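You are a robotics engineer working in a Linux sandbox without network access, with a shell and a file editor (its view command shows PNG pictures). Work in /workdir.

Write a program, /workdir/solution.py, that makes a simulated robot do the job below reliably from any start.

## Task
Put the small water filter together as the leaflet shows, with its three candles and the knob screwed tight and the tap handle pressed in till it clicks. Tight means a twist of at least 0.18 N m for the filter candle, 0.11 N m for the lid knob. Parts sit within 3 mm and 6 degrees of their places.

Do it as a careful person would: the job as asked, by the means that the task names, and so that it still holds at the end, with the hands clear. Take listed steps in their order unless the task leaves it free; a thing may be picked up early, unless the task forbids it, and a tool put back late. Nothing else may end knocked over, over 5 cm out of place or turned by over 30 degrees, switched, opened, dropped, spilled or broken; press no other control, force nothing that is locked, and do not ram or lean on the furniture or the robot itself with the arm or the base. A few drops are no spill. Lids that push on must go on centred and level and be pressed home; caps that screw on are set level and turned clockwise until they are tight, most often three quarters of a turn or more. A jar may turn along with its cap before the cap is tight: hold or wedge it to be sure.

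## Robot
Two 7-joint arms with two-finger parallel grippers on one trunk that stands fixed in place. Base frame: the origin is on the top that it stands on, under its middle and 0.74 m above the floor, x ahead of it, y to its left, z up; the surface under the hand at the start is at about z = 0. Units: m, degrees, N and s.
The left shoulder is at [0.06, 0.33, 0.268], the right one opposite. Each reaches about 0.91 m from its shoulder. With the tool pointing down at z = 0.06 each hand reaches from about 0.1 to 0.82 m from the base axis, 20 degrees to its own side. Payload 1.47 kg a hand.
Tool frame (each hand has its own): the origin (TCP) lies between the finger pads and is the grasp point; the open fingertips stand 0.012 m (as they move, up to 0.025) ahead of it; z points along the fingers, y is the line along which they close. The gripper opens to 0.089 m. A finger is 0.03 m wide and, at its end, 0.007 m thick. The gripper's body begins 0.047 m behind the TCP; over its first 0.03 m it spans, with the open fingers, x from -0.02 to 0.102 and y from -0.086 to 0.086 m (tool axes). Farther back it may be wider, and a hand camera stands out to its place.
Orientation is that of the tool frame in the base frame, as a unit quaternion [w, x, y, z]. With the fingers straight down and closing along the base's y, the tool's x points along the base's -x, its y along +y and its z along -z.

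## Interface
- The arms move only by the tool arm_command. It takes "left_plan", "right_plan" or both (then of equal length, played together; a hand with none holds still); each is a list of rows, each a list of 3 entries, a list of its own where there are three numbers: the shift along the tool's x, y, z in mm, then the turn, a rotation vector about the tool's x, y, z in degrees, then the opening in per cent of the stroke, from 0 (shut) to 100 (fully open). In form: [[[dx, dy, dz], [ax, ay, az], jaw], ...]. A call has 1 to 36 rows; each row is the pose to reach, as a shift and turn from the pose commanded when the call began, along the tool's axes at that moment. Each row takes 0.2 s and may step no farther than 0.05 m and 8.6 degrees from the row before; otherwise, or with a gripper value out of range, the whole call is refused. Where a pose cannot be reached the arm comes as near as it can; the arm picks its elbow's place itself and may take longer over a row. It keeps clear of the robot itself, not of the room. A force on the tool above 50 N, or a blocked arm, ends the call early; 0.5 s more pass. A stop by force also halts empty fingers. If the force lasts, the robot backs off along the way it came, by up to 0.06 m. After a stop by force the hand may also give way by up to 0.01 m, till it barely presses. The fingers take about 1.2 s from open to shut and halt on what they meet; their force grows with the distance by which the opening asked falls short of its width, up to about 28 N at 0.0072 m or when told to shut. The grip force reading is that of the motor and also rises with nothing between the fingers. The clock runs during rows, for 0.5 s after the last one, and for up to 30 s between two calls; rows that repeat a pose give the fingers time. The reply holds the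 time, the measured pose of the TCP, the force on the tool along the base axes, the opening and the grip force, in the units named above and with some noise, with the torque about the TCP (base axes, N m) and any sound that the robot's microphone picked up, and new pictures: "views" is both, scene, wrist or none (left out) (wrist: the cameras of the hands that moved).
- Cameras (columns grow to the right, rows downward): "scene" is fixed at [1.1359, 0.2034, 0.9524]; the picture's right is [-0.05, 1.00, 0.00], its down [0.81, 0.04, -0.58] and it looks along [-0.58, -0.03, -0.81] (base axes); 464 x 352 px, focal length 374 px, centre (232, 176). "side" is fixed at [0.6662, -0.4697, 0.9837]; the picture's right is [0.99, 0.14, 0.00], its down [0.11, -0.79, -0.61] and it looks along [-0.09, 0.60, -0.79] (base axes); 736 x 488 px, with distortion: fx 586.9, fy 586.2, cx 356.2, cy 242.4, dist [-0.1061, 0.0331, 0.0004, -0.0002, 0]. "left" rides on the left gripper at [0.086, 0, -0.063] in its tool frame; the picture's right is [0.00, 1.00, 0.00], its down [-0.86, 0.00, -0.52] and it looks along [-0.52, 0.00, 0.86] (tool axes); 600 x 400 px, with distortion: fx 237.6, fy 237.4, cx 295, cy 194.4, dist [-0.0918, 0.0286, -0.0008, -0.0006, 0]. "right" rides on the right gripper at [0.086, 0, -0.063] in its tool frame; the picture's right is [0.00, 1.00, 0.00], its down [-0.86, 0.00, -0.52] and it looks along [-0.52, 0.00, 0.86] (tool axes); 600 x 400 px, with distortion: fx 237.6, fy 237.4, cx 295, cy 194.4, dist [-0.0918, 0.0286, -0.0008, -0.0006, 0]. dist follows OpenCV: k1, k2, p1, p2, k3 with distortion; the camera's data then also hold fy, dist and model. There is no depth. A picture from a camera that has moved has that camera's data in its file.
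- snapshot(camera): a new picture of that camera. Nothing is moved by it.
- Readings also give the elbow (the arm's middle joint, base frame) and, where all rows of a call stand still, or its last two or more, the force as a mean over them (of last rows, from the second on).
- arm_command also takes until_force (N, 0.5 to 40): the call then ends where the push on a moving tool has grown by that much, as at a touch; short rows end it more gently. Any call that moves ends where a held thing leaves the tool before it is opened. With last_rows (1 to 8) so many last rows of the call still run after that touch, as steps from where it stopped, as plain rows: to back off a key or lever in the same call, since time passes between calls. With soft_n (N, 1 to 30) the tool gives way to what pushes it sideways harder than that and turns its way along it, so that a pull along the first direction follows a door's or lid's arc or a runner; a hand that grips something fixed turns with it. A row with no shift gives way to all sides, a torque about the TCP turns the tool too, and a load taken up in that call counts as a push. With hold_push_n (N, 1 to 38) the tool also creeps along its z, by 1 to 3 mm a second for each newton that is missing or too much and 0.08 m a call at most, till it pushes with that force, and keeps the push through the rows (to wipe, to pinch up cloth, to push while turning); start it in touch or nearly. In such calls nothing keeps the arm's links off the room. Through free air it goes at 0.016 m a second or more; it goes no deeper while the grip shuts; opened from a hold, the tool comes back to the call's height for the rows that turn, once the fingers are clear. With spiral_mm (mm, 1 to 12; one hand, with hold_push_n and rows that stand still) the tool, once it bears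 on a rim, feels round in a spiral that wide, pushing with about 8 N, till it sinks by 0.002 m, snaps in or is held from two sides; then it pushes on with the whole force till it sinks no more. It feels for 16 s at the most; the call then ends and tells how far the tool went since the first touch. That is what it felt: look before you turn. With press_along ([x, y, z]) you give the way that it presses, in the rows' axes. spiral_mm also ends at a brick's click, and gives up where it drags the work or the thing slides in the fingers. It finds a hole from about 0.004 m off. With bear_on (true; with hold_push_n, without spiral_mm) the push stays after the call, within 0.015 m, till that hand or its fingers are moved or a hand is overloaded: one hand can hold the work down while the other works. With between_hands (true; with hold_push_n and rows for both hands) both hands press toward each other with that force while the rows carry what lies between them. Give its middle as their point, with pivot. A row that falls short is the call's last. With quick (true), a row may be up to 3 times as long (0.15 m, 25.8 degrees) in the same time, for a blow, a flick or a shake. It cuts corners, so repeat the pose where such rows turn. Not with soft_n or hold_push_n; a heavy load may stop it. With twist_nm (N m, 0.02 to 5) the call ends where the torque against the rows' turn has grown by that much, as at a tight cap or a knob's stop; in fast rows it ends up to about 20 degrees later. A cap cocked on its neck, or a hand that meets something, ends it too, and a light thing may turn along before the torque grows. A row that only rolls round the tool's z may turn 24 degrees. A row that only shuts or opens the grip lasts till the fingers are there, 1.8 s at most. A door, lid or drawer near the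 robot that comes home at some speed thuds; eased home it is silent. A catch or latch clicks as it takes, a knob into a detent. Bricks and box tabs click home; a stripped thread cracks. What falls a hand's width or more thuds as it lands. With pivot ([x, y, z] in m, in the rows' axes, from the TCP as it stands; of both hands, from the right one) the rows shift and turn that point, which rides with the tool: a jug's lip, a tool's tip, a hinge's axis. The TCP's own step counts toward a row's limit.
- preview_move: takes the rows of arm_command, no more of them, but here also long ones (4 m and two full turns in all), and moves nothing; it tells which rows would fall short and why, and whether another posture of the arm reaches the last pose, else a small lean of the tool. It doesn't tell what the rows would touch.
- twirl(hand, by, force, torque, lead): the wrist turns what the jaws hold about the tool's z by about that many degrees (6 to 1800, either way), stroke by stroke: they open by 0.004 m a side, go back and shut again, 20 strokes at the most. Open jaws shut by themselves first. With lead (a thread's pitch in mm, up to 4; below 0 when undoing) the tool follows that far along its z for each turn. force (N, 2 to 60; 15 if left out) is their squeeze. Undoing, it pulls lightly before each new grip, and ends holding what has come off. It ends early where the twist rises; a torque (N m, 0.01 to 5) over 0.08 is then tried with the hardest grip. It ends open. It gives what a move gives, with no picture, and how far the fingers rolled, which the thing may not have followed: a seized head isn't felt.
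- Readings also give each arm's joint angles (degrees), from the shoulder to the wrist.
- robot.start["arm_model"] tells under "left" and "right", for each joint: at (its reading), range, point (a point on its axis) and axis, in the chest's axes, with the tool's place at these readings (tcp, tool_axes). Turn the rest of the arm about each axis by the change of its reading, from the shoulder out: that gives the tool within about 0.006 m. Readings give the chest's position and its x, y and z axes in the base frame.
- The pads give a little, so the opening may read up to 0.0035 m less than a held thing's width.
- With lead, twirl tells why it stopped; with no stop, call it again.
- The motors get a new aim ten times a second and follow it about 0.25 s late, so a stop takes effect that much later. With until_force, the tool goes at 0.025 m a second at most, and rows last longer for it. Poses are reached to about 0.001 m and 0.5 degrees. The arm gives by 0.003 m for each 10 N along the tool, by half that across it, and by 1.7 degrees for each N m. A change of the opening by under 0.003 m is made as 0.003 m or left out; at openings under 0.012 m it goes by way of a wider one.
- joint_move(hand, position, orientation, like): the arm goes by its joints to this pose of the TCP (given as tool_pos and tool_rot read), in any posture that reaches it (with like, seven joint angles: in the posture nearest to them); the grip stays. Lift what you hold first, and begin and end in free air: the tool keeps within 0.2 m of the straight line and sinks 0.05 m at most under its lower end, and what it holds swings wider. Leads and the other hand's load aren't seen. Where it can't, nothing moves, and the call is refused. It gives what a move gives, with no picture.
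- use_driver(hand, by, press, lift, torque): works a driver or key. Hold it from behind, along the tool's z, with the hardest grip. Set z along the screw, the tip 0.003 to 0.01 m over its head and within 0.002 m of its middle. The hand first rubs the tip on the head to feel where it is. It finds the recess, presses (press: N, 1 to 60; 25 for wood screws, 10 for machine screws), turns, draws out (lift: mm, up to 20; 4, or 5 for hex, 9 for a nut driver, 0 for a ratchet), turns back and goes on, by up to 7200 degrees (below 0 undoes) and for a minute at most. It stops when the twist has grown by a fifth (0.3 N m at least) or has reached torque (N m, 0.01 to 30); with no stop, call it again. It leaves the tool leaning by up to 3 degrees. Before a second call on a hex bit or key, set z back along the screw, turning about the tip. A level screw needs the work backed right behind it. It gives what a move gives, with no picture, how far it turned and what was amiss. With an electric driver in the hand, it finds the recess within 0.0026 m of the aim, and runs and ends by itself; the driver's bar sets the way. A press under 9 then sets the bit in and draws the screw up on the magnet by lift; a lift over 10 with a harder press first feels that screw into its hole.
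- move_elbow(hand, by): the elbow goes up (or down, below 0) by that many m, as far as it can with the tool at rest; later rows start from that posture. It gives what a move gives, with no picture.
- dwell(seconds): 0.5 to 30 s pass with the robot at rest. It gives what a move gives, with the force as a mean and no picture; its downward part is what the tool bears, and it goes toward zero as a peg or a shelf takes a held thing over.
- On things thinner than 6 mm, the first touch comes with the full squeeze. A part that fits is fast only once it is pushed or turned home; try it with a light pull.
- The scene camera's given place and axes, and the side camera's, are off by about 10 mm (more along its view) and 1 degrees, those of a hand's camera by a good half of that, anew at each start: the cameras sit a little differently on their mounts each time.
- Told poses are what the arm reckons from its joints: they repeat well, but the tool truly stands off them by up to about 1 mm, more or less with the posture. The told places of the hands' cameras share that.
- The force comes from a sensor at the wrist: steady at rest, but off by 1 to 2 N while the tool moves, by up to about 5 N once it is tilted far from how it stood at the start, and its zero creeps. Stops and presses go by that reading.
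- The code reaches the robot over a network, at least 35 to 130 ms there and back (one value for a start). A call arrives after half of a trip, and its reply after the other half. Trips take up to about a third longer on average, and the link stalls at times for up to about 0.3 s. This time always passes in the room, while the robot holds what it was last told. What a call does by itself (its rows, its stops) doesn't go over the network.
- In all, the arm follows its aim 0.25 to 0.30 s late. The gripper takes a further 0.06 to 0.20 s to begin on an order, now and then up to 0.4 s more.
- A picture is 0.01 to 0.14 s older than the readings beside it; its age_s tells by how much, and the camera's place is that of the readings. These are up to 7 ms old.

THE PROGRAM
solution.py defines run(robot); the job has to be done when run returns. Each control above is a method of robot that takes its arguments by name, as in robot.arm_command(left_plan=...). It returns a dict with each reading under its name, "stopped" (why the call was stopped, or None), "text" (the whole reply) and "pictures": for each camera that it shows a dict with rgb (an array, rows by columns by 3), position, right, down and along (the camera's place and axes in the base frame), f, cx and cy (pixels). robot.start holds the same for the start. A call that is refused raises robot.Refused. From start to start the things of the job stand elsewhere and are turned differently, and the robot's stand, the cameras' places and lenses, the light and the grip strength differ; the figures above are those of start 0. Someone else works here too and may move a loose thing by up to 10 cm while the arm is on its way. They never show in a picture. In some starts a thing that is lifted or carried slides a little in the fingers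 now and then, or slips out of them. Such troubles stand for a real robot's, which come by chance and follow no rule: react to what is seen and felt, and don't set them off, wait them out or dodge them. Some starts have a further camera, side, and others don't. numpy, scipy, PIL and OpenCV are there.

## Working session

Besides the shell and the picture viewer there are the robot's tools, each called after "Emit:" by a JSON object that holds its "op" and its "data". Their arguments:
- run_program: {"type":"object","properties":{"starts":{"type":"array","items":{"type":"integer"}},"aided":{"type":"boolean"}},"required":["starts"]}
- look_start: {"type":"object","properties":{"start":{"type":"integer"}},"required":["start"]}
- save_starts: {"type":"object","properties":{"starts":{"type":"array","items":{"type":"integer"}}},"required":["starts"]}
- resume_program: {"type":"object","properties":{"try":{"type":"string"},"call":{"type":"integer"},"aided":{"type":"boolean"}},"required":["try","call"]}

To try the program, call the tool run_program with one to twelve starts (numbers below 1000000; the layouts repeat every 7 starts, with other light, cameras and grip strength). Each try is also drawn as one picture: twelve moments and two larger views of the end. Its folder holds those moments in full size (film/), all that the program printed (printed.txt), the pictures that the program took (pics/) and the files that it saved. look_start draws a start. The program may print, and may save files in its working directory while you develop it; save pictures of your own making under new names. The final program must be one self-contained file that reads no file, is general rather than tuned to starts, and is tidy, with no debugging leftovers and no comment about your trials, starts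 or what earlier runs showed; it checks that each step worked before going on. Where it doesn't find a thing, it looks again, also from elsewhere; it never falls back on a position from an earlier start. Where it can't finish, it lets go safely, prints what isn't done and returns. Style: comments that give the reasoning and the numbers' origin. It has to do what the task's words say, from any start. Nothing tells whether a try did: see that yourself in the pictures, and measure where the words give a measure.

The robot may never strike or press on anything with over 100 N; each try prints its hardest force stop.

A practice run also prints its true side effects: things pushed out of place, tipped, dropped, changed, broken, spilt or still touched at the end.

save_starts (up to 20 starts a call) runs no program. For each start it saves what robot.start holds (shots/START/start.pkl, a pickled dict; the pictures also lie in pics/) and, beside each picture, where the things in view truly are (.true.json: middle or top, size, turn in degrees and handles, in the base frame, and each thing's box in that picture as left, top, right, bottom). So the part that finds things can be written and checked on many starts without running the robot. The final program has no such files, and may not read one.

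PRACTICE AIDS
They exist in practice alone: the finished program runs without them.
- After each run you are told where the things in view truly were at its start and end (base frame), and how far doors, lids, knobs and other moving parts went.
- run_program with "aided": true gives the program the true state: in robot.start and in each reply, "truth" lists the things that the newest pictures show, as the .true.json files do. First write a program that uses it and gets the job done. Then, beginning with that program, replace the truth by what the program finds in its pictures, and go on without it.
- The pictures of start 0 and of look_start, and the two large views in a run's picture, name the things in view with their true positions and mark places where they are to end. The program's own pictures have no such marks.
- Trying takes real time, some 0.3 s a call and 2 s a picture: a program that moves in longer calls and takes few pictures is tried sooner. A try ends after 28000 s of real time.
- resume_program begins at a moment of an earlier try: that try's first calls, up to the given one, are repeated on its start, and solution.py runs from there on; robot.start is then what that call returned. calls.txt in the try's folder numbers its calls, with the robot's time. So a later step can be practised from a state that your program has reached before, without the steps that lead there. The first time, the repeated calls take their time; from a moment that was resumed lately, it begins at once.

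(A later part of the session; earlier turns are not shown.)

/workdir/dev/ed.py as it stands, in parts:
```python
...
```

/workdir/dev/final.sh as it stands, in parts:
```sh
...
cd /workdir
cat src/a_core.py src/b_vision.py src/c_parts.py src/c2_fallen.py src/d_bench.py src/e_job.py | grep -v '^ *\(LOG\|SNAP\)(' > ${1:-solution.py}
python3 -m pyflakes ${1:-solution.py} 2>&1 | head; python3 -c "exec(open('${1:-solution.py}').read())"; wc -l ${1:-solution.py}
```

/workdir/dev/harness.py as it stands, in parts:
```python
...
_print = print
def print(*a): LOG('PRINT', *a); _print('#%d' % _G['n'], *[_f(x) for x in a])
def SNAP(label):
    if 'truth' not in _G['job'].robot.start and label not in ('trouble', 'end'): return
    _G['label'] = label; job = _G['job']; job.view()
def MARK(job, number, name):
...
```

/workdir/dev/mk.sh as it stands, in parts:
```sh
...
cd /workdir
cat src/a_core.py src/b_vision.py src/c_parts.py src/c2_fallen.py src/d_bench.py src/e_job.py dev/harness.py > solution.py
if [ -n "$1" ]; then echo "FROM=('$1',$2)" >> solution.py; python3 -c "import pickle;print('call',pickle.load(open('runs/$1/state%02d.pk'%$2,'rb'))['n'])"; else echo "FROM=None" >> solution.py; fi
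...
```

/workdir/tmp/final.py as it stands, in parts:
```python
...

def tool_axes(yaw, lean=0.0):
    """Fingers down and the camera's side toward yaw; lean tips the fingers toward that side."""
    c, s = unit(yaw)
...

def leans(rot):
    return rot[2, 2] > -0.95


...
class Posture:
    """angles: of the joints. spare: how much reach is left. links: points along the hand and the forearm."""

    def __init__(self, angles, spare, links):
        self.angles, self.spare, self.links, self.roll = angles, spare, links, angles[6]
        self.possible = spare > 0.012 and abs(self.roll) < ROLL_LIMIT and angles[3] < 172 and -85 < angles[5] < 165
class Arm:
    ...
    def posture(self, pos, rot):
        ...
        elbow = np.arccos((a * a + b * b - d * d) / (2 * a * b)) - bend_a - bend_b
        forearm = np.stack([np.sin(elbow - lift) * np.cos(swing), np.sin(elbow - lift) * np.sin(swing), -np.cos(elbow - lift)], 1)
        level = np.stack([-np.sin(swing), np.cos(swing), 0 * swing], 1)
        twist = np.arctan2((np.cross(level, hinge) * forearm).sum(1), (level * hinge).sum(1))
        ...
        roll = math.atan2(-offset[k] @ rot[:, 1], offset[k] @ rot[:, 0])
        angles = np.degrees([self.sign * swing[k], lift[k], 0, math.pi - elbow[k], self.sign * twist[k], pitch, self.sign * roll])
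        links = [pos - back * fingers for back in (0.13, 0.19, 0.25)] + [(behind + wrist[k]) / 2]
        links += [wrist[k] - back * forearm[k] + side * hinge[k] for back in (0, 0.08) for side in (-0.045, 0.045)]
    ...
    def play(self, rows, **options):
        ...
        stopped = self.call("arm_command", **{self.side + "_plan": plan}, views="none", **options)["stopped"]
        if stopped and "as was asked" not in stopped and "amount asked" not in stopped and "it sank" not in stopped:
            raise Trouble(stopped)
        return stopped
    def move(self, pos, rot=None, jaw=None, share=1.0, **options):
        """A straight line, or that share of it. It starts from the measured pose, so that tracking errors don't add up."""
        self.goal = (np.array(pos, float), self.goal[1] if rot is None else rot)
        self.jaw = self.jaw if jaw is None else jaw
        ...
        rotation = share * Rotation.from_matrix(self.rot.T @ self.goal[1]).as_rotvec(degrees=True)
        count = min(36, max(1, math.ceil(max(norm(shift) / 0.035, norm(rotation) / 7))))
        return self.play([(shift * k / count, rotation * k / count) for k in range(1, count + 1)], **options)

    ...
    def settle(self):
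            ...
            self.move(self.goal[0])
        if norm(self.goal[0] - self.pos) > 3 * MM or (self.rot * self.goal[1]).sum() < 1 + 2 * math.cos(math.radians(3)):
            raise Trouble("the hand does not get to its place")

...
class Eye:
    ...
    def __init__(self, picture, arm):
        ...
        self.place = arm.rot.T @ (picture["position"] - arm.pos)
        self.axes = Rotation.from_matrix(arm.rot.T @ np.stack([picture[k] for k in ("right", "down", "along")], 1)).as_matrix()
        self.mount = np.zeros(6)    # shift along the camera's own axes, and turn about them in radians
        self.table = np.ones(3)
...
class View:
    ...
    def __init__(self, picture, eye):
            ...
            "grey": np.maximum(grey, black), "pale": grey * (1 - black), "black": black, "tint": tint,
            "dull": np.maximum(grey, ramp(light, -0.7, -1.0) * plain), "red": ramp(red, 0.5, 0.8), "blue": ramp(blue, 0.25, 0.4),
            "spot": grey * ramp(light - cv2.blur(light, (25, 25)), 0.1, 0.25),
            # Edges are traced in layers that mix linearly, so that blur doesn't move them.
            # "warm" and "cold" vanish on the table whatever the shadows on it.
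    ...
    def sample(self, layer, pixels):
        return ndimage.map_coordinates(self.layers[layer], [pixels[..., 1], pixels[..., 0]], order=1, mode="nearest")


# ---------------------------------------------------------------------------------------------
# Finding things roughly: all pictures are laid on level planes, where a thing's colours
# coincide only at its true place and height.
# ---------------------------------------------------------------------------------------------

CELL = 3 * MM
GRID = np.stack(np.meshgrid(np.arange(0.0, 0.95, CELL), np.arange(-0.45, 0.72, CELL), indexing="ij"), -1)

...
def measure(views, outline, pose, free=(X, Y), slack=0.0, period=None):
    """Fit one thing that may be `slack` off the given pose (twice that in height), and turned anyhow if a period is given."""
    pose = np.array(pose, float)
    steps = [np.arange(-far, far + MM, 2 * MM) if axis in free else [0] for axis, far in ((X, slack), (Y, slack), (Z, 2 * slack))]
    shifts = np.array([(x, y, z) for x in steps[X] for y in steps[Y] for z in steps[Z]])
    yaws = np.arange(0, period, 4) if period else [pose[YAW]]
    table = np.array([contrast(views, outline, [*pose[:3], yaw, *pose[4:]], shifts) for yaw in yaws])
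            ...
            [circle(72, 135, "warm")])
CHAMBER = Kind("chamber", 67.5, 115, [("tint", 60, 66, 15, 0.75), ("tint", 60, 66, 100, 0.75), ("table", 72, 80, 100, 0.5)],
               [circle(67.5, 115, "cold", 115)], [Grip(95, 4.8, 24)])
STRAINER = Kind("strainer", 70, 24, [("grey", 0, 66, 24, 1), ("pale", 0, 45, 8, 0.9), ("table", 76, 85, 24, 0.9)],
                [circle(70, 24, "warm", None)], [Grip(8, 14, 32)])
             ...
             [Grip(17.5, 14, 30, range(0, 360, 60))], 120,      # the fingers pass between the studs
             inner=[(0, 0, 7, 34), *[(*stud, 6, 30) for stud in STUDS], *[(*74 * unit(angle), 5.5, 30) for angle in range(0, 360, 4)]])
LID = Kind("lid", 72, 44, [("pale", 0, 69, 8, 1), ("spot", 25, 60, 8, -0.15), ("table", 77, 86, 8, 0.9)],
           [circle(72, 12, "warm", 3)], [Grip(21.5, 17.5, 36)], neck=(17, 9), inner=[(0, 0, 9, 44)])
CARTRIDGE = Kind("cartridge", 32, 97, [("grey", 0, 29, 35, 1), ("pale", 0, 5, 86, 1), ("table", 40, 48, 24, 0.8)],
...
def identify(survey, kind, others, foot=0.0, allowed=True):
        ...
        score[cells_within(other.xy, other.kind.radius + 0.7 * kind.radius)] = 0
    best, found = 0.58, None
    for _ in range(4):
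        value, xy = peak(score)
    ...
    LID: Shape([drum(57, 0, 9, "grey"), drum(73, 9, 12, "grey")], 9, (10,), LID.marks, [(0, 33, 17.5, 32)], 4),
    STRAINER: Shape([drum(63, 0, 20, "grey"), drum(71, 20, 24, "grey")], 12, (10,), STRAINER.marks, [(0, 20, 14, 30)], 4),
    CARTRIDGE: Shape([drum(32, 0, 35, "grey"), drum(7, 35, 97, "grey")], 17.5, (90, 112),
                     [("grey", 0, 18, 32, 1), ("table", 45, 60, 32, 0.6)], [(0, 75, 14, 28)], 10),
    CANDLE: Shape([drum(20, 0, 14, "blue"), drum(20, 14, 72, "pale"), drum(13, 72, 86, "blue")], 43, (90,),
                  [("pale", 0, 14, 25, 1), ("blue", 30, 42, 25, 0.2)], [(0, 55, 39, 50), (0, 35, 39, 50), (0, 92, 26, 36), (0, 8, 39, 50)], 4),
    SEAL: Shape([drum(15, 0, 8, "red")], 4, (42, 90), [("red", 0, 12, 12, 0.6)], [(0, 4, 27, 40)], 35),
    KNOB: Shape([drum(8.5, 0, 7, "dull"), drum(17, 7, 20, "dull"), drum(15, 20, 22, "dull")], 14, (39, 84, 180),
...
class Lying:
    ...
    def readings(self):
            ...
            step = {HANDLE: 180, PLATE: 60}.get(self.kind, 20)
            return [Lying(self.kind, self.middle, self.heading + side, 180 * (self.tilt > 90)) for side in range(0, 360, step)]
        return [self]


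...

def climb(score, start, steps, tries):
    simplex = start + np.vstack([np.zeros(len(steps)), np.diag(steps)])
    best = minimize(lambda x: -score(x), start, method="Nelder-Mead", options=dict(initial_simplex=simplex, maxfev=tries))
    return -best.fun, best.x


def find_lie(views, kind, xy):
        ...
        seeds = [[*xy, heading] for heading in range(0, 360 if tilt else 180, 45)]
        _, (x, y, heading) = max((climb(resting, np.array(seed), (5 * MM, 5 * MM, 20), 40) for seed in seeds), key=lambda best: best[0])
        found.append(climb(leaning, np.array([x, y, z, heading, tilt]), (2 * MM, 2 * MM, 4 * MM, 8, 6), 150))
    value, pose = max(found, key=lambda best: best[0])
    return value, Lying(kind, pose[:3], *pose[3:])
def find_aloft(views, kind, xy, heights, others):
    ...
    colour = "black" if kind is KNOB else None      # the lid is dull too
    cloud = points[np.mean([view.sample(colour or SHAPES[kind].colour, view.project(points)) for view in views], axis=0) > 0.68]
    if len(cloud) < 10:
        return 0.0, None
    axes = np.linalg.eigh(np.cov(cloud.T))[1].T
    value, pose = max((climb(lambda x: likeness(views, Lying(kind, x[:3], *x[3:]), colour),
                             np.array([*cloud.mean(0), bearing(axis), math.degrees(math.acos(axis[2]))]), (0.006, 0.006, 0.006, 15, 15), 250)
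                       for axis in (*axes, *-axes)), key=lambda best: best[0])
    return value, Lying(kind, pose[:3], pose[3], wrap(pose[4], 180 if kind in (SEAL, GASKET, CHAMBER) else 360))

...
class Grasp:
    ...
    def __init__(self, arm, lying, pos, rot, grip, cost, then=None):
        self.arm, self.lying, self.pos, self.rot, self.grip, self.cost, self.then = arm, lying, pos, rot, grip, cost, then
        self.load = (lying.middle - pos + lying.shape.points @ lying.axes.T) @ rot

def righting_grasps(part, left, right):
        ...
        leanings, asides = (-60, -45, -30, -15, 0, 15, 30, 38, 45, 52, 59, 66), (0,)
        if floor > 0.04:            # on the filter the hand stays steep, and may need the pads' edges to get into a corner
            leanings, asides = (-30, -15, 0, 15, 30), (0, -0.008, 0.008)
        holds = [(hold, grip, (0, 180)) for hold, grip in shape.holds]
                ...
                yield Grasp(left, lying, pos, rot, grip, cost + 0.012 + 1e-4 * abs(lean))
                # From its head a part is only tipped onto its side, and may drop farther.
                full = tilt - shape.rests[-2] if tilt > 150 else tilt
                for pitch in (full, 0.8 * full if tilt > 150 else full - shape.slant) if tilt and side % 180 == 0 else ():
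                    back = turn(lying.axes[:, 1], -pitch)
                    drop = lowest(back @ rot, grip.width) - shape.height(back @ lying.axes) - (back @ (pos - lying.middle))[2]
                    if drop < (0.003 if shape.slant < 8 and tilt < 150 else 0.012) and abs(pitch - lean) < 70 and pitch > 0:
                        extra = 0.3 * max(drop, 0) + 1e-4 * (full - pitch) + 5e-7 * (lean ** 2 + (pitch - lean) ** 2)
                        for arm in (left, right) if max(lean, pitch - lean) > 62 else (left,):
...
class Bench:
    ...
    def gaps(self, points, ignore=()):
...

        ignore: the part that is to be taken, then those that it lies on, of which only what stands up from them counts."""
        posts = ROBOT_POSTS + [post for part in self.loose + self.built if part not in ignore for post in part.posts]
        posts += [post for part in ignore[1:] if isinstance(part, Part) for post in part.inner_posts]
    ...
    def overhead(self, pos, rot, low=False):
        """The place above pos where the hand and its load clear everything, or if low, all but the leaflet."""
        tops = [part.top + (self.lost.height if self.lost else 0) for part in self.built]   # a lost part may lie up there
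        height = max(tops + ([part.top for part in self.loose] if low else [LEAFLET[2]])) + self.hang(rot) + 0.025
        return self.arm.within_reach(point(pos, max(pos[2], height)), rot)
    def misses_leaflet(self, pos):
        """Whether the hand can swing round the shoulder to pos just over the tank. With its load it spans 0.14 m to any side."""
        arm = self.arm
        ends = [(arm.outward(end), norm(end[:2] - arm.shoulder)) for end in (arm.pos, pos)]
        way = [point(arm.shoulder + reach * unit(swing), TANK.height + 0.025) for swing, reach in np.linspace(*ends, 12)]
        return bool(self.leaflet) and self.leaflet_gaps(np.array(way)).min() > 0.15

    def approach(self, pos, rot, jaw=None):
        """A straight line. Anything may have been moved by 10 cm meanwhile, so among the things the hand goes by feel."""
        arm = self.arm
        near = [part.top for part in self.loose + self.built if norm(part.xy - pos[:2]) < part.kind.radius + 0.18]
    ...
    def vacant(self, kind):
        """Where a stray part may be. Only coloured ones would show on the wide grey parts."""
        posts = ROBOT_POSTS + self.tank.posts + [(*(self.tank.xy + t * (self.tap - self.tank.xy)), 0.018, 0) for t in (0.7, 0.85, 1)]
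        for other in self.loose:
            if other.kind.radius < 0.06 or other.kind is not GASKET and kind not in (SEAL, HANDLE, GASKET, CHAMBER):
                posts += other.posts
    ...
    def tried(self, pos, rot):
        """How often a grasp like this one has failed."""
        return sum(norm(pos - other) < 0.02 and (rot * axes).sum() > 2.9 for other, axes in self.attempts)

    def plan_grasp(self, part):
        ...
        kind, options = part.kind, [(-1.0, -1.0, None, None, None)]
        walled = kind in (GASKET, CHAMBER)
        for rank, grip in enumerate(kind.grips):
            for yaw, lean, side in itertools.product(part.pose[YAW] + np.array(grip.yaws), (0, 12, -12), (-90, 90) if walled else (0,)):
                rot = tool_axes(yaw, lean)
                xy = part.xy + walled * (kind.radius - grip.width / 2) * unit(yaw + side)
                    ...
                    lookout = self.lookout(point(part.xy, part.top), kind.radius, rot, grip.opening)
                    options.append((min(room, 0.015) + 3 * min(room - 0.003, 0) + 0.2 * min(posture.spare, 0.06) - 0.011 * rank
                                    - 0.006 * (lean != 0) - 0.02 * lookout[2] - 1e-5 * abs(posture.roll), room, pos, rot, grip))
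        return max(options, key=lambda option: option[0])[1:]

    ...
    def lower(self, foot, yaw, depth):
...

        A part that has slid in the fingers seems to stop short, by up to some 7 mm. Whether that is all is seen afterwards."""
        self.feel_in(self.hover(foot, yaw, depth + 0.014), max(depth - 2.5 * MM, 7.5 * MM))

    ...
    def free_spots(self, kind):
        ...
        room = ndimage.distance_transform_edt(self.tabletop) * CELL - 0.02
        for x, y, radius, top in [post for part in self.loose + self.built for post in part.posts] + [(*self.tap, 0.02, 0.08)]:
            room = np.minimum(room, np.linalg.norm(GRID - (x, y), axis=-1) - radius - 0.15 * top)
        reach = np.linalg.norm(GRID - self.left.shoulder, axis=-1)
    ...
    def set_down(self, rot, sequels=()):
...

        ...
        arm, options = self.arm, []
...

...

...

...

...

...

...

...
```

```bash
cd /workdir; cp -r src dev/src_044; python3 - <<'E'
import sys; sys.path.insert(0,'dev')
from ed import edit
edit('a_core',[
('''        forearm = np.stack([np.sin(elbow - lift) * np.cos(swing), np.sin(elbow - lift) * np.sin(swing), -np.cos(elbow - lift)], 1)
''','''        slope = elbow - lift
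        forearm = np.stack([np.sin(slope) * np.cos(swing), np.sin(slope) * np.sin(swing), -np.cos(slope)], 1)
'''),
('''        angles = np.degrees([self.sign * swing[k], lift[k], 0, math.pi - elbow[k], self.sign * twist[k], pitch, self.sign * roll])
''','''        angles = np.degrees([swing[k], lift[k], 0, math.pi - elbow[k], twist[k], pitch, roll])
        angles[[0, 4, 6]] *= self.sign      # the arms mirror each other
'''),
('''        """A straight line, or that share of it. It starts from the measured pose, so that tracking errors don't add up."""
''','''        """A straight line, or that share of it. It starts from the measured pose, so that errors don't add up."""
'''),
('''        count = min(36, max(1, math.ceil(max(norm(shift) / 0.035, norm(rotation) / 7))))
''','''        # A call has 36 rows at most, and its steps stay well under the 50 mm and 8.6 degrees allowed.
        count = min(36, max(1, math.ceil(max(norm(shift) / 0.035, norm(rotation) / 7))))
'''),
('''        if norm(self.goal[0] - self.pos) > 3 * MM or (self.rot * self.goal[1]).sum() < 1 + 2 * math.cos(math.radians(3)):
''','''        if norm(self.goal[0] - self.pos) > 3 * MM or angle_between(self.rot, self.goal[1]) > 3:
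'''),
('''def tool_axes(yaw, lean=0.0):
''','''def angle_between(rot, other):
    return math.degrees(Rotation.from_matrix(rot.T @ other).magnitude())


def tool_axes(yaw, lean=0.0):
'''),
('''def leans(rot):
    return''','''def leans(rot):
    """Whether the hand leans far: by more than 18 degrees."""
    return'''),
('''    """angles: of the joints. spare: how much reach is left. links: points along the hand and the forearm."""
''','''    """angles: of the joints. spare: how much reach is left. links: points along the hand and the forearm.

    It counts as possible if the elbow and the wrist keep a few degrees off the ends of their ranges."""
'''),
('''        if stopped and "as was asked" not in stopped and "amount asked" not in stopped and "it sank" not in stopped:
''','''        # The stops that were asked for, at a touch, a twist or the end of a press, are no trouble.
        if stopped and not any(words in stopped for words in ("as was asked", "amount asked", "it sank")):
'''),
])
edit('b_vision',[
('''        self.axes = Rotation.from_matrix(arm.rot.T @ np.stack([picture[k] for k in ("right", "down", "along")], 1)).as_matrix()
''','''        axes = np.stack([picture[name] for name in ("right", "down", "along")], 1)
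        self.axes = Rotation.from_matrix(arm.rot.T @ axes).as_matrix()
'''),
('''            "dull": np.maximum(grey, ramp(light, -0.7, -1.0) * plain), "red": ramp(red, 0.5, 0.8), "blue": ramp(blue, 0.25, 0.4),
''','''            "dull": np.maximum(grey, ramp(light, -0.7, -1.0) * plain),
            "red": ramp(red, 0.5, 0.8), "blue": ramp(blue, 0.25, 0.4),
'''),
('''    """Fit one thing that may be `slack` off the given pose (twice that in height), and turned anyhow if a period is given."""
''','''    """Fit one thing that may be `slack` off the given pose, and twice that in height.

    With a period it may be turned anyhow. Returns its pose and the share of its edges that were found."""
'''),
('''    steps = [np.arange(-far, far + MM, 2 * MM) if axis in free else [0] for axis, far in ((X, slack), (Y, slack), (Z, 2 * slack))]
''','''    steps = [np.arange(-far, far + MM, 2 * MM) if axis in free else [0]
             for axis, far in ((X, slack), (Y, slack), (Z, 2 * slack))]
'''),
('''CELL = 3 * MM
GRID''','''CELL = 3 * MM       # the grid covers all that the left arm can reach of the table
GRID'''),
])
edit('c_parts',[
('''CHAMBER = Kind("chamber", 67.5, 115, [("tint", 60, 66, 15, 0.75), ("tint", 60, 66, 100, 0.75), ("table", 72, 80, 100, 0.5)],
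''','''CHAMBER = Kind("chamber", 67.5, 115,
               [("tint", 60, 66, 15, 0.75), ("tint", 60, 66, 100, 0.75), ("table", 72, 80, 100, 0.5)],
'''),
('''             inner=[(0, 0, 7, 34), *[(*stud, 6, 30) for stud in STUDS], *[(*74 * unit(angle), 5.5, 30) for angle in range(0, 360, 4)]])
''','''             inner=[(0, 0, 7, 34), *[(*stud, 6, 30) for stud in STUDS],
                    *[(*74 * unit(angle), 5.5, 30) for angle in range(0, 360, 4)]])
'''),
('''    best, found = 0.58, None
''','''    best, found = 0.58, None        # right colours without any of the edges make 0.6
'''),
])
edit('c2_fallen',[
('''    STRAINER: Shape([drum(63, 0, 20, "grey"), drum(71, 20, 24, "grey")], 12, (10,), STRAINER.marks, [(0, 20, 14, 30)], 4),
''','''    STRAINER: Shape([drum(63, 0, 20, "grey"), drum(71, 20, 24, "grey")], 12, (10,), STRAINER.marks,
                    [(0, 20, 14, 30)], 4),
'''),
('''("blue", 30, 42, 25, 0.2)], [(0, 55, 39, 50), (0, 35''','''("blue", 30, 42, 25, 0.2)],
                  [(0, 55, 39, 50), (0, 35'''),
('''            return [Lying(self.kind, self.middle, self.heading + side, 180 * (self.tilt > 90)) for side in range(0, 360, step)]
''','''            return [Lying(self.kind, self.middle, self.heading + side, 180 * (self.tilt > 90))
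                    for side in range(0, 360, step)]
'''),
('''def climb(score, start, steps, tries):
    simplex = start + np.vstack([np.zeros(len(steps)), np.diag(steps)])
    best = minimize(lambda x: -score(x), start, method="Nelder-Mead", options=dict(initial_simplex=simplex, maxfev=tries))
    return -best.fun, best.x
''','''def climb(score, seeds, steps, tries):
    """The highest score that is reached from any of the seeds, and where."""
    simplex = np.vstack([np.zeros(len(steps)), np.diag(steps)])
    best = min((minimize(lambda x: -score(x), seed, method="Nelder-Mead",
                         options=dict(initial_simplex=seed + simplex, maxfev=tries)) for seed in np.array(seeds)),
               key=lambda result: result.fun)
    return -best.fun, best.x
'''),
('''        _, (x, y, heading) = max((climb(resting, np.array(seed), (5 * MM, 5 * MM, 20), 40) for seed in seeds), key=lambda best: best[0])
        found.append(climb(leaning, np.array([x, y, z, heading, tilt]), (2 * MM, 2 * MM, 4 * MM, 8, 6), 150))
''','''        _, (x, y, heading) = climb(resting, seeds, (5 * MM, 5 * MM, 20), 40)
        found.append(climb(leaning, [[x, y, z, heading, tilt]], (2 * MM, 2 * MM, 4 * MM, 8, 6), 150))
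'''),
('''    cloud = points[np.mean([view.sample(colour or SHAPES[kind].colour, view.project(points)) for view in views], axis=0) > 0.68]
''','''    votes = np.mean([view.sample(colour or SHAPES[kind].colour, view.project(points)) for view in views], axis=0)
    cloud = points[votes > 0.68]                    # three views of four
'''),
('''    value, pose = max((climb(lambda x: likeness(views, Lying(kind, x[:3], *x[3:]), colour),
                             np.array([*cloud.mean(0), bearing(axis), math.degrees(math.acos(axis[2]))]), (0.006, 0.006, 0.006, 15, 15), 250)
                       for axis in (*axes, *-axes)), key=lambda best: best[0])
''','''    seeds = [[*cloud.mean(0), bearing(axis), 90 - bearing((norm(axis[:2]), axis[2]))] for axis in (*axes, *-axes)]
    value, pose = climb(lambda x: likeness(views, Lying(kind, x[:3], *x[3:]), colour), seeds,
                        (6 * MM, 6 * MM, 6 * MM, 15, 15), 250)
'''),
])
edit('d_bench',[
('''        self.arm, self.lying, self.pos, self.rot, self.grip, self.cost, self.then = arm, lying, pos, rot, grip, cost, then
''','''        self.arm, self.lying, self.pos, self.rot = arm, lying, pos, rot
        self.grip, self.cost, self.then = grip, cost, then
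'''),
('''        if floor > 0.04:            # on the filter the hand stays steep, and may need the pads' edges to get into a corner
''','''        if floor > 0.04:            # on the filter the hand stays steep, and only the pads' edges get into a corner
'''),
('''                # From its head a part is only tipped onto its side, and may drop farther.
                full = tilt - shape.rests[-2] if tilt > 150 else tilt
                for pitch in (full, 0.8 * full if tilt > 150 else full - shape.slant) if tilt and side % 180 == 0 else ():
                    back = turn(lying.axes[:, 1], -pitch)
                    drop = lowest(back @ rot, grip.width) - shape.height(back @ lying.axes) - (back @ (pos - lying.middle))[2]
                    if drop < (0.003 if shape.slant < 8 and tilt < 150 else 0.012) and abs(pitch - lean) < 70 and pitch > 0:
''','''                if not tilt or side % 180:
                    continue
                # From its head a part is only tipped onto its side. It may drop farther then, as may a squat one.
                full = tilt - shape.rests[-2] if tilt > 150 else tilt
                bearable = 0.003 if shape.slant < 8 and tilt < 150 else 0.012
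                for pitch in (full, 0.8 * full if tilt > 150 else full - shape.slant):
                    back = turn(lying.axes[:, 1], -pitch)
                    resting = shape.height(back @ lying.axes) + (back @ (pos - lying.middle))[2]
                    drop = lowest(back @ rot, grip.width) - resting
                    if drop < bearable and abs(pitch - lean) < 70 and pitch > 0:
'''),
('''        ignore: the part that is to be taken, then those that it lies on, of which only what stands up from them counts."""
''','''        ignore: the part that is to be taken, then those that it lies on. What stands up from these still counts."""
'''),
('''        tops = [part.top + (self.lost.height if self.lost else 0) for part in self.built]   # a lost part may lie up there
''','''        # A lost part may lie on top of the filter.
        tops = [part.top + (self.lost.height if self.lost else 0) for part in self.built]
'''),
('''        """Whether the hand can swing round the shoulder to pos just over the tank. With its load it spans 0.14 m to any side."""
''','''        """Whether the hand can swing round the shoulder to pos just over the tank's height.

        A ring that is held by its wall stands out 0.14 m from the TCP, farther than the hand itself."""
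'''),
('''        way = [point(arm.shoulder + reach * unit(swing), TANK.height + 0.025) for swing, reach in np.linspace(*ends, 12)]
''','''        way = [point(arm.shoulder + out * unit(swing), TANK.height + 0.025) for swing, out in np.linspace(*ends, 12)]
'''),
('''        """A straight line. Anything may have been moved by 10 cm meanwhile, so among the things the hand goes by feel."""
''','''        """A straight line. Anything may have been moved by 10 cm, so among the things the hand goes by feel."""
'''),
('''        posts = ROBOT_POSTS + self.tank.posts + [(*(self.tank.xy + t * (self.tap - self.tank.xy)), 0.018, 0) for t in (0.7, 0.85, 1)]
''','''        posts = ROBOT_POSTS + self.tank.posts
        posts += [(*(self.tank.xy + t * (self.tap - self.tank.xy)), 0.018, 0) for t in (0.7, 0.85, 1)]
'''),
('''        return sum(norm(pos - other) < 0.02 and (rot * axes).sum() > 2.9 for other, axes in self.attempts)
''','''        return sum(norm(pos - other) < 0.02 and angle_between(rot, axes) < 18 for other, axes in self.attempts)
'''),
('''        walled = kind in (GASKET, CHAMBER)
        for rank, grip in enumerate(kind.grips):
            for yaw, lean, side in itertools.product(part.pose[YAW] + np.array(grip.yaws), (0, 12, -12), (-90, 90) if walled else (0,)):
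''','''        walled = kind in (GASKET, CHAMBER)      # these are wider than the gripper, and are taken by their walls
        for rank, grip in enumerate(kind.grips):
            yaws = part.pose[YAW] + np.array(grip.yaws)
            for yaw, lean, side in itertools.product(yaws, (0, 12, -12), (-90, 90) if walled else (0,)):
'''),
('''                    options.append((min(room, 0.015) + 3 * min(room - 0.003, 0) + 0.2 * min(posture.spare, 0.06) - 0.011 * rank
                                    - 0.006 * (lean != 0) - 0.02 * lookout[2] - 1e-5 * abs(posture.roll), room, pos, rot, grip))
''','''                    # Room counts most, up to 15 mm. The rest is weighed in metres of room too.
                    worth = min(room, 0.015) + 3 * min(room - 0.003, 0) + 0.2 * min(posture.spare, 0.06)
                    cost = 0.011 * rank + 0.006 * (lean != 0) + 0.02 * lookout[2] + 1e-5 * abs(posture.roll)
                    options.append((worth - cost, room, pos, rot, grip))
'''),
('''        A part that has slid in the fingers seems to stop short, by up to some 7 mm. Whether that is all is seen afterwards."""
''','''        A part that has slid in the fingers seems to stop some 7 mm short. Whether it is down is seen afterwards."""
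'''),
('''        for x, y, radius, top in [post for part in self.loose + self.built for post in part.posts] + [(*self.tap, 0.02, 0.08)]:
''','''        posts = [post for part in self.loose + self.built for post in part.posts] + [(*self.tap, 0.02, 0.08)]
        for x, y, radius, top in posts:
'''),
('''        sequels: grasps, each with its TCP's place counted from the present one. One of them is to have room afterwards."""
''','''        sequels: grasps, each with its TCP's place counted from the present one. One of them is to have room then."""
'''),
('''            after = max((self.margin(grasp.arm, pos + spin @ shift, spin @ grasp.rot, grasp.grip.opening) for grasp, shift in sequels),
                        default=1.0)
''','''            after = max((self.margin(grasp.arm, pos + spin @ shift, spin @ grasp.rot, grasp.grip.opening)
                         for grasp, shift in sequels), default=1.0)
'''),
('''            options.append((min(margin, 0.025) + np.clip(after, -0.05, 0.03) + 0.15 * room - 3e-5 * strain, pos, spin @ rot))
''','''            worth = min(margin, 0.025) + np.clip(after, -0.05, 0.03) + 0.15 * room - 3e-5 * strain
            options.append((worth, pos, spin @ rot))
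'''),
('''        views = [view for view in views if view.shows(view.project(part.middle + part.shape.points @ part.axes.T)).mean() > 0.8]
''','''        hull = part.middle + part.shape.points @ part.axes.T
        views = [view for view in views if view.shows(view.project(hull)).mean() > 0.8]
'''),
('''        if kind is KNOB and abs(found.tilt - 90) > 70:      # its silhouettes are alike either way up, but its hole shows
            hole, ring = (np.mean([view.sample("light", view.project(point(found.xy, found.top) + circle(radius, 0, None).points))
                                   for view in views]) for radius in (1.5, 11))
''','''        if kind is KNOB and abs(found.tilt - 90) > 70:      # it looks alike either way up, but for its dark hole
            hole, ring = (np.mean([view.around("light", point(found.xy, found.top), radius) for view in views])
                          for radius in (1.5 * MM, 11 * MM))
'''),
('''            axes = turn([0, 1, 0], rest)
            found = Lying(kind, point(found.xy, max(found.shape.height(axes), found.middle[2] - 0.004)), found.heading, rest)
''','''            z = max(found.shape.height(turn([0, 1, 0], rest)), found.middle[2] - 0.004)
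            found = Lying(kind, point(found.xy, z), found.heading, rest)
'''),
('''        grasps = [grasp for grasp in righting_grasps(part, self.left, self.right) if grasp.then is None
                  or any(margin > 0.012 for *_, margin in self.landings(grasp.arm, spots, grasp.load, grasp.then, grasp.grip))]

        def worth(grasp):
            margin = self.margin(grasp.arm, grasp.pos, grasp.rot, grasp.grip.opening, beneath) - 0.008 * self.tried(grasp.pos, grasp.rot)
            return 2 * min(margin, 0.01) + 3 * min(margin - 0.002, 0) - grasp.cost - 0.006 * (grasp.arm is self.right)

        best''','''
        def lands(grasp):
            return any(margin > 0.012 for *_, margin in self.landings(grasp.arm, spots, grasp.load, grasp.then, grasp.grip))

        def worth(grasp):
            margin = self.margin(grasp.arm, grasp.pos, grasp.rot, grasp.grip.opening, beneath)
            margin -= 0.008 * self.tried(grasp.pos, grasp.rot)
            return 2 * min(margin, 0.01) + 3 * min(margin - 0.002, 0) - grasp.cost - 0.006 * (grasp.arm is self.right)

        grasps = [grasp for grasp in righting_grasps(part, self.left, self.right) if grasp.then is None or lands(grasp)]
        best'''),
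('''            return any(margin > 0.012 for *_, margin in self.landings(grasp.arm, spots, grasp.load, grasp.then, grasp.grip))
''','''            landings = self.landings(grasp.arm, spots, grasp.load, grasp.then, grasp.grip)
            return any(margin > 0.012 for *_, margin in landings)
'''),
])
edit('b_vision',[
('''order=1, mode="nearest")
''','''order=1, mode="nearest")

    def around(self, layer, centre, radius):
        """The layer's values along a level circle."""
        return self.sample(layer, self.project(centre + [point(radius * unit(angle), 0) for angle in range(0, 360, 8)]))
''')])
edit('e_job',[
('''        tank = self.tank
        views = [self.look(point(tank.xy, tank.top), TANK.radius, tool_axes(tank.pose[YAW] + side)) for side in (-60, 60)]
''','''        tank, along = self.tank, self.tank.pose[YAW]
        views = [self.look(point(tank.xy, tank.top), TANK.radius, tool_axes(along + side)) for side in (-60, 60)]
'''),
('''        part.pose = self.check("cartridge", views, [STEM], part.pose, (X, Y, Z), (24 if self.lost else 4) * MM, least=0.4)
''','''        slack = (24 if self.lost else 4) * MM       # one that has dropped in may stand anywhere on the tank's floor
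        part.pose = self.check("cartridge", views, [STEM], part.pose, (X, Y, Z), slack, least=0.4)
'''),
('''        with contextlib.suppress(Trouble):      # the robot may take the seal under its fingertips for a load that it loses
''','''        with contextlib.suppress(Trouble):      # the robot may report the seal under its fingertips as a lost load
'''),
('''view.sample("red", view.project(point(seal.xy, seal.top) + circle(11, 0, None).points)).mean()''','''view.around("red", point(seal.xy, seal.top), 11 * MM).mean()'''),
('''        black = np.max([view.sample("black", view.project(point(plate.xy, 0) + circle(63, z, None).points))
                        for view in views for z in (148, 157, 165)], axis=0)
''','''        black = np.max([view.around("black", point(plate.xy, z * MM), 63 * MM)
                        for view in views for z in (148, 157, 165)], axis=0)
'''),
('''# The height of each part's foot in the finished filter.
''','''# The height of each part's foot in the finished filter, as felt with the arm.
'''),
('''PITCH = 1.75 * MM       # of both threads
''','''PITCH = 1.75 * MM       # of both threads: they draw a part down by 5 mm in three turns
'''),
('''THREADS = {CANDLE''','''# The task asks for 0.18 and 0.11 N m. The rest is a margin for the wrist sensor, whose zero creeps.
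THREADS = {CANDLE'''),
('''            except (Trouble, self.robot.Refused) as error:
                trouble = error
''','''            except Exception as error:      # a refused call or a fit that breaks down is a trouble like any other
                trouble = error
'''),
('''            except (Trouble, self.robot.Refused) as trouble:
''','''            except Exception as trouble:
'''),
])
E
dev/final.sh tmp/final.py; awk 'length>120{print FILENAME":"FNR": "length": "$0}' tmp/final.py | cut -c1-200; python3 dev/x6.py 2>&1 | tail -4 | cut -c1-200
```

```text
python3.13: No module named pyflakes
2067 tmp/final.py
[399.1  57.1 304.2] 29.999999999999993 True 0.033 0.010646722292308928
   aloft knob 912 0.8859248774148004 [406.7  68.6 290.5] [-126.5   93.6]
852 0.8859248774148004 [-17.2 -15.7 290.5] -126.54730587373234 93.55692812849088
[398.2  57.3 303.9] 29.999999999999993 True 0.033 0.011462745347235258
```

```bash
cd /workdir; python3 - <<'E'
p='dev/harness.py'; s=open(p).read()
s=s.replace("def print(*a): LOG('PRINT', *a);","def print(*a):\n    import sys; e = sys.exc_info()[1]\n    if e and not isinstance(e, (Trouble, _G['job'].robot.Refused)): LOG(traceback.format_exc()[-1500:].encode()); _print('EXC', traceback.format_exc()[-400:])\n    LOG('PRINT', *a);")
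open(p,'w').write(s)
E
cat > dev/lint.py <<'E'
import sys,dis,builtins,ast,re
src=open(sys.argv[1]).read(); g={}; code=compile(src,'s','exec'); exec(code,g)
def walk(c):
    yield c
    for k in c.co_consts:
        if hasattr(k,'co_code'): yield from walk(k)
for c in walk(code):
    ins=list(dis.get_instructions(c))
    for i in ins:
        if i.opname=='LOAD_GLOBAL' and i.argval not in g and not hasattr(builtins,i.argval): print('undefined',c.co_name,i.argval)
tree=ast.parse(src)
for f in ast.walk(tree):
    if isinstance(f,ast.FunctionDef):
        st={n.id for n in ast.walk(f) if isinstance(n,ast.Name) and isinstance(n.ctx,ast.Store)}|{a.arg for a in f.args.args}; ld={n.id for n in ast.walk(f) if isinstance(n,ast.Name) and isinstance(n.ctx,ast.Load)}
        for n in st-ld-{'_','self'}: print('unused',f.name,n)
        if len(re.findall(r'\b'+f.name+r'\b',src))<2 and f.name not in('run','__init__'): print('uncalled',f.name)
for n in g:
    if not n.startswith('__') and len(re.findall(r'\b'+n+r'\b',src))<2: print('unused global',n)
attrs={n.attr for n in ast.walk(tree) if isinstance(n,ast.Attribute) and isinstance(n.ctx,ast.Store)}-{n.attr for n in ast.walk(tree) if isinstance(n,ast.Attribute) and isinstance(n.ctx,ast.Load)}
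print('attrs never read',attrs)
E
sed -i 's|python3 -m pyflakes ${1:-solution.py} 2>&1 . head;|python3 dev/lint.py ${1:-solution.py};|' dev/final.sh; dev/final.sh tmp/final.py
cat > dev/x8.py <<'E'
exec(open('/workdir/dev/w4.py').read().split("if __name__")[0])
job=job_of('043_start108',1)
fs=[f for f in sorted(glob.glob('/workdir/runs/043_start108/*_01.pkl')) if 96<int(f.split('/')[-1][:4])<=128]
t=time.time(); job.loose=[p for p in job.loose if p.kind is not HANDLE]
print(job.find_things(Survey([View(load(f)['pic'],job.eye) for f in fs])),time.time()-t)
p=[p for p in job.loose if p.kind is HANDLE][0]
g,seq=job.plan_righting(p); print(g.pos*1000,g.arm.side,g.then is not None,len(seq))
for p in job.loose:
    if isinstance(p,Part): print(p.kind.name,round(job.plan_grasp(p)[0]*1000),end='; ')
v=View(load(fs[0])['pic'],job.eye); print(v.around('light',np.array([.5,.3,0]),.01).shape)
E
python3 dev/x8.py | cut -c1-200; dev/mk.sh
```

```text
unused check_seated below
unused check_gasket gasket
attrs never read set()
2067 tmp/final.py
   stray handle 0.98 [613.9 176.7] 4
   lie handle [(5, 0.53), (-1, 0.49), (1, 0.2), (115, 0.85), (180, 0.64)] [614.2 177.9   6.3] [ 57.  114.8]
   found [('chamber', [387.0, -156.0], -1), ('gasket', [222.0, 29.0], -1), ('plate', [603.0, 305.0], -1), ('lid', [736.0, 191.0], -1), ('strainer', [222.0, 29.0], -1), ('cartridge', [640.0, 507.0], -1
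[] 14.194501876831055
[619.9 186.8  30.4] left False 0
chamber 71; gasket 39; plate 50; lid 75; strainer 50; cartridge 53; candle 34; candle 37; candle 33; seal 13; seal 31; seal 4; knob 15; (45,)
```

```bash
cd /workdir; python3 - <<'E'
import sys; sys.path.insert(0,'dev')
from ed import edit
edit('e_job',[
('''        """Measure a wide round part from two sides: it must lie level, at its height, over the one below."""
        kind, below = part.kind, [other for other in self.built[:-1] if other.kind.radius > 0.06][-1]
''','''        """Measure a wide round part from two sides. If it lies level and at its height, it is in its seat."""
        kind = part.kind
'''),
('''LOG("seated", (pose[:2] - below.xy) * 1000, (pose[Z]''','''LOG("seated", (pose[:2] - self.tank.xy) * 1000, (pose[Z]'''),
('''        # Should it have caught on the plate's rim, the chamber will push it down, and is measured in its turn.
        black = np.max([view.around("black", point(plate.xy, z * MM), 63 * MM)
''','''        gasket.pose[:2] = plate.xy
        # Should it have caught on the plate's rim, the chamber will push it down, and is measured in its turn.
        black = np.max([view.around("black", point(gasket.xy, z * MM), 63 * MM)
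'''),
])
E
dev/final.sh tmp/final.py; dev/mk.sh
```

```text
attrs never read set()
2068 tmp/final.py
```

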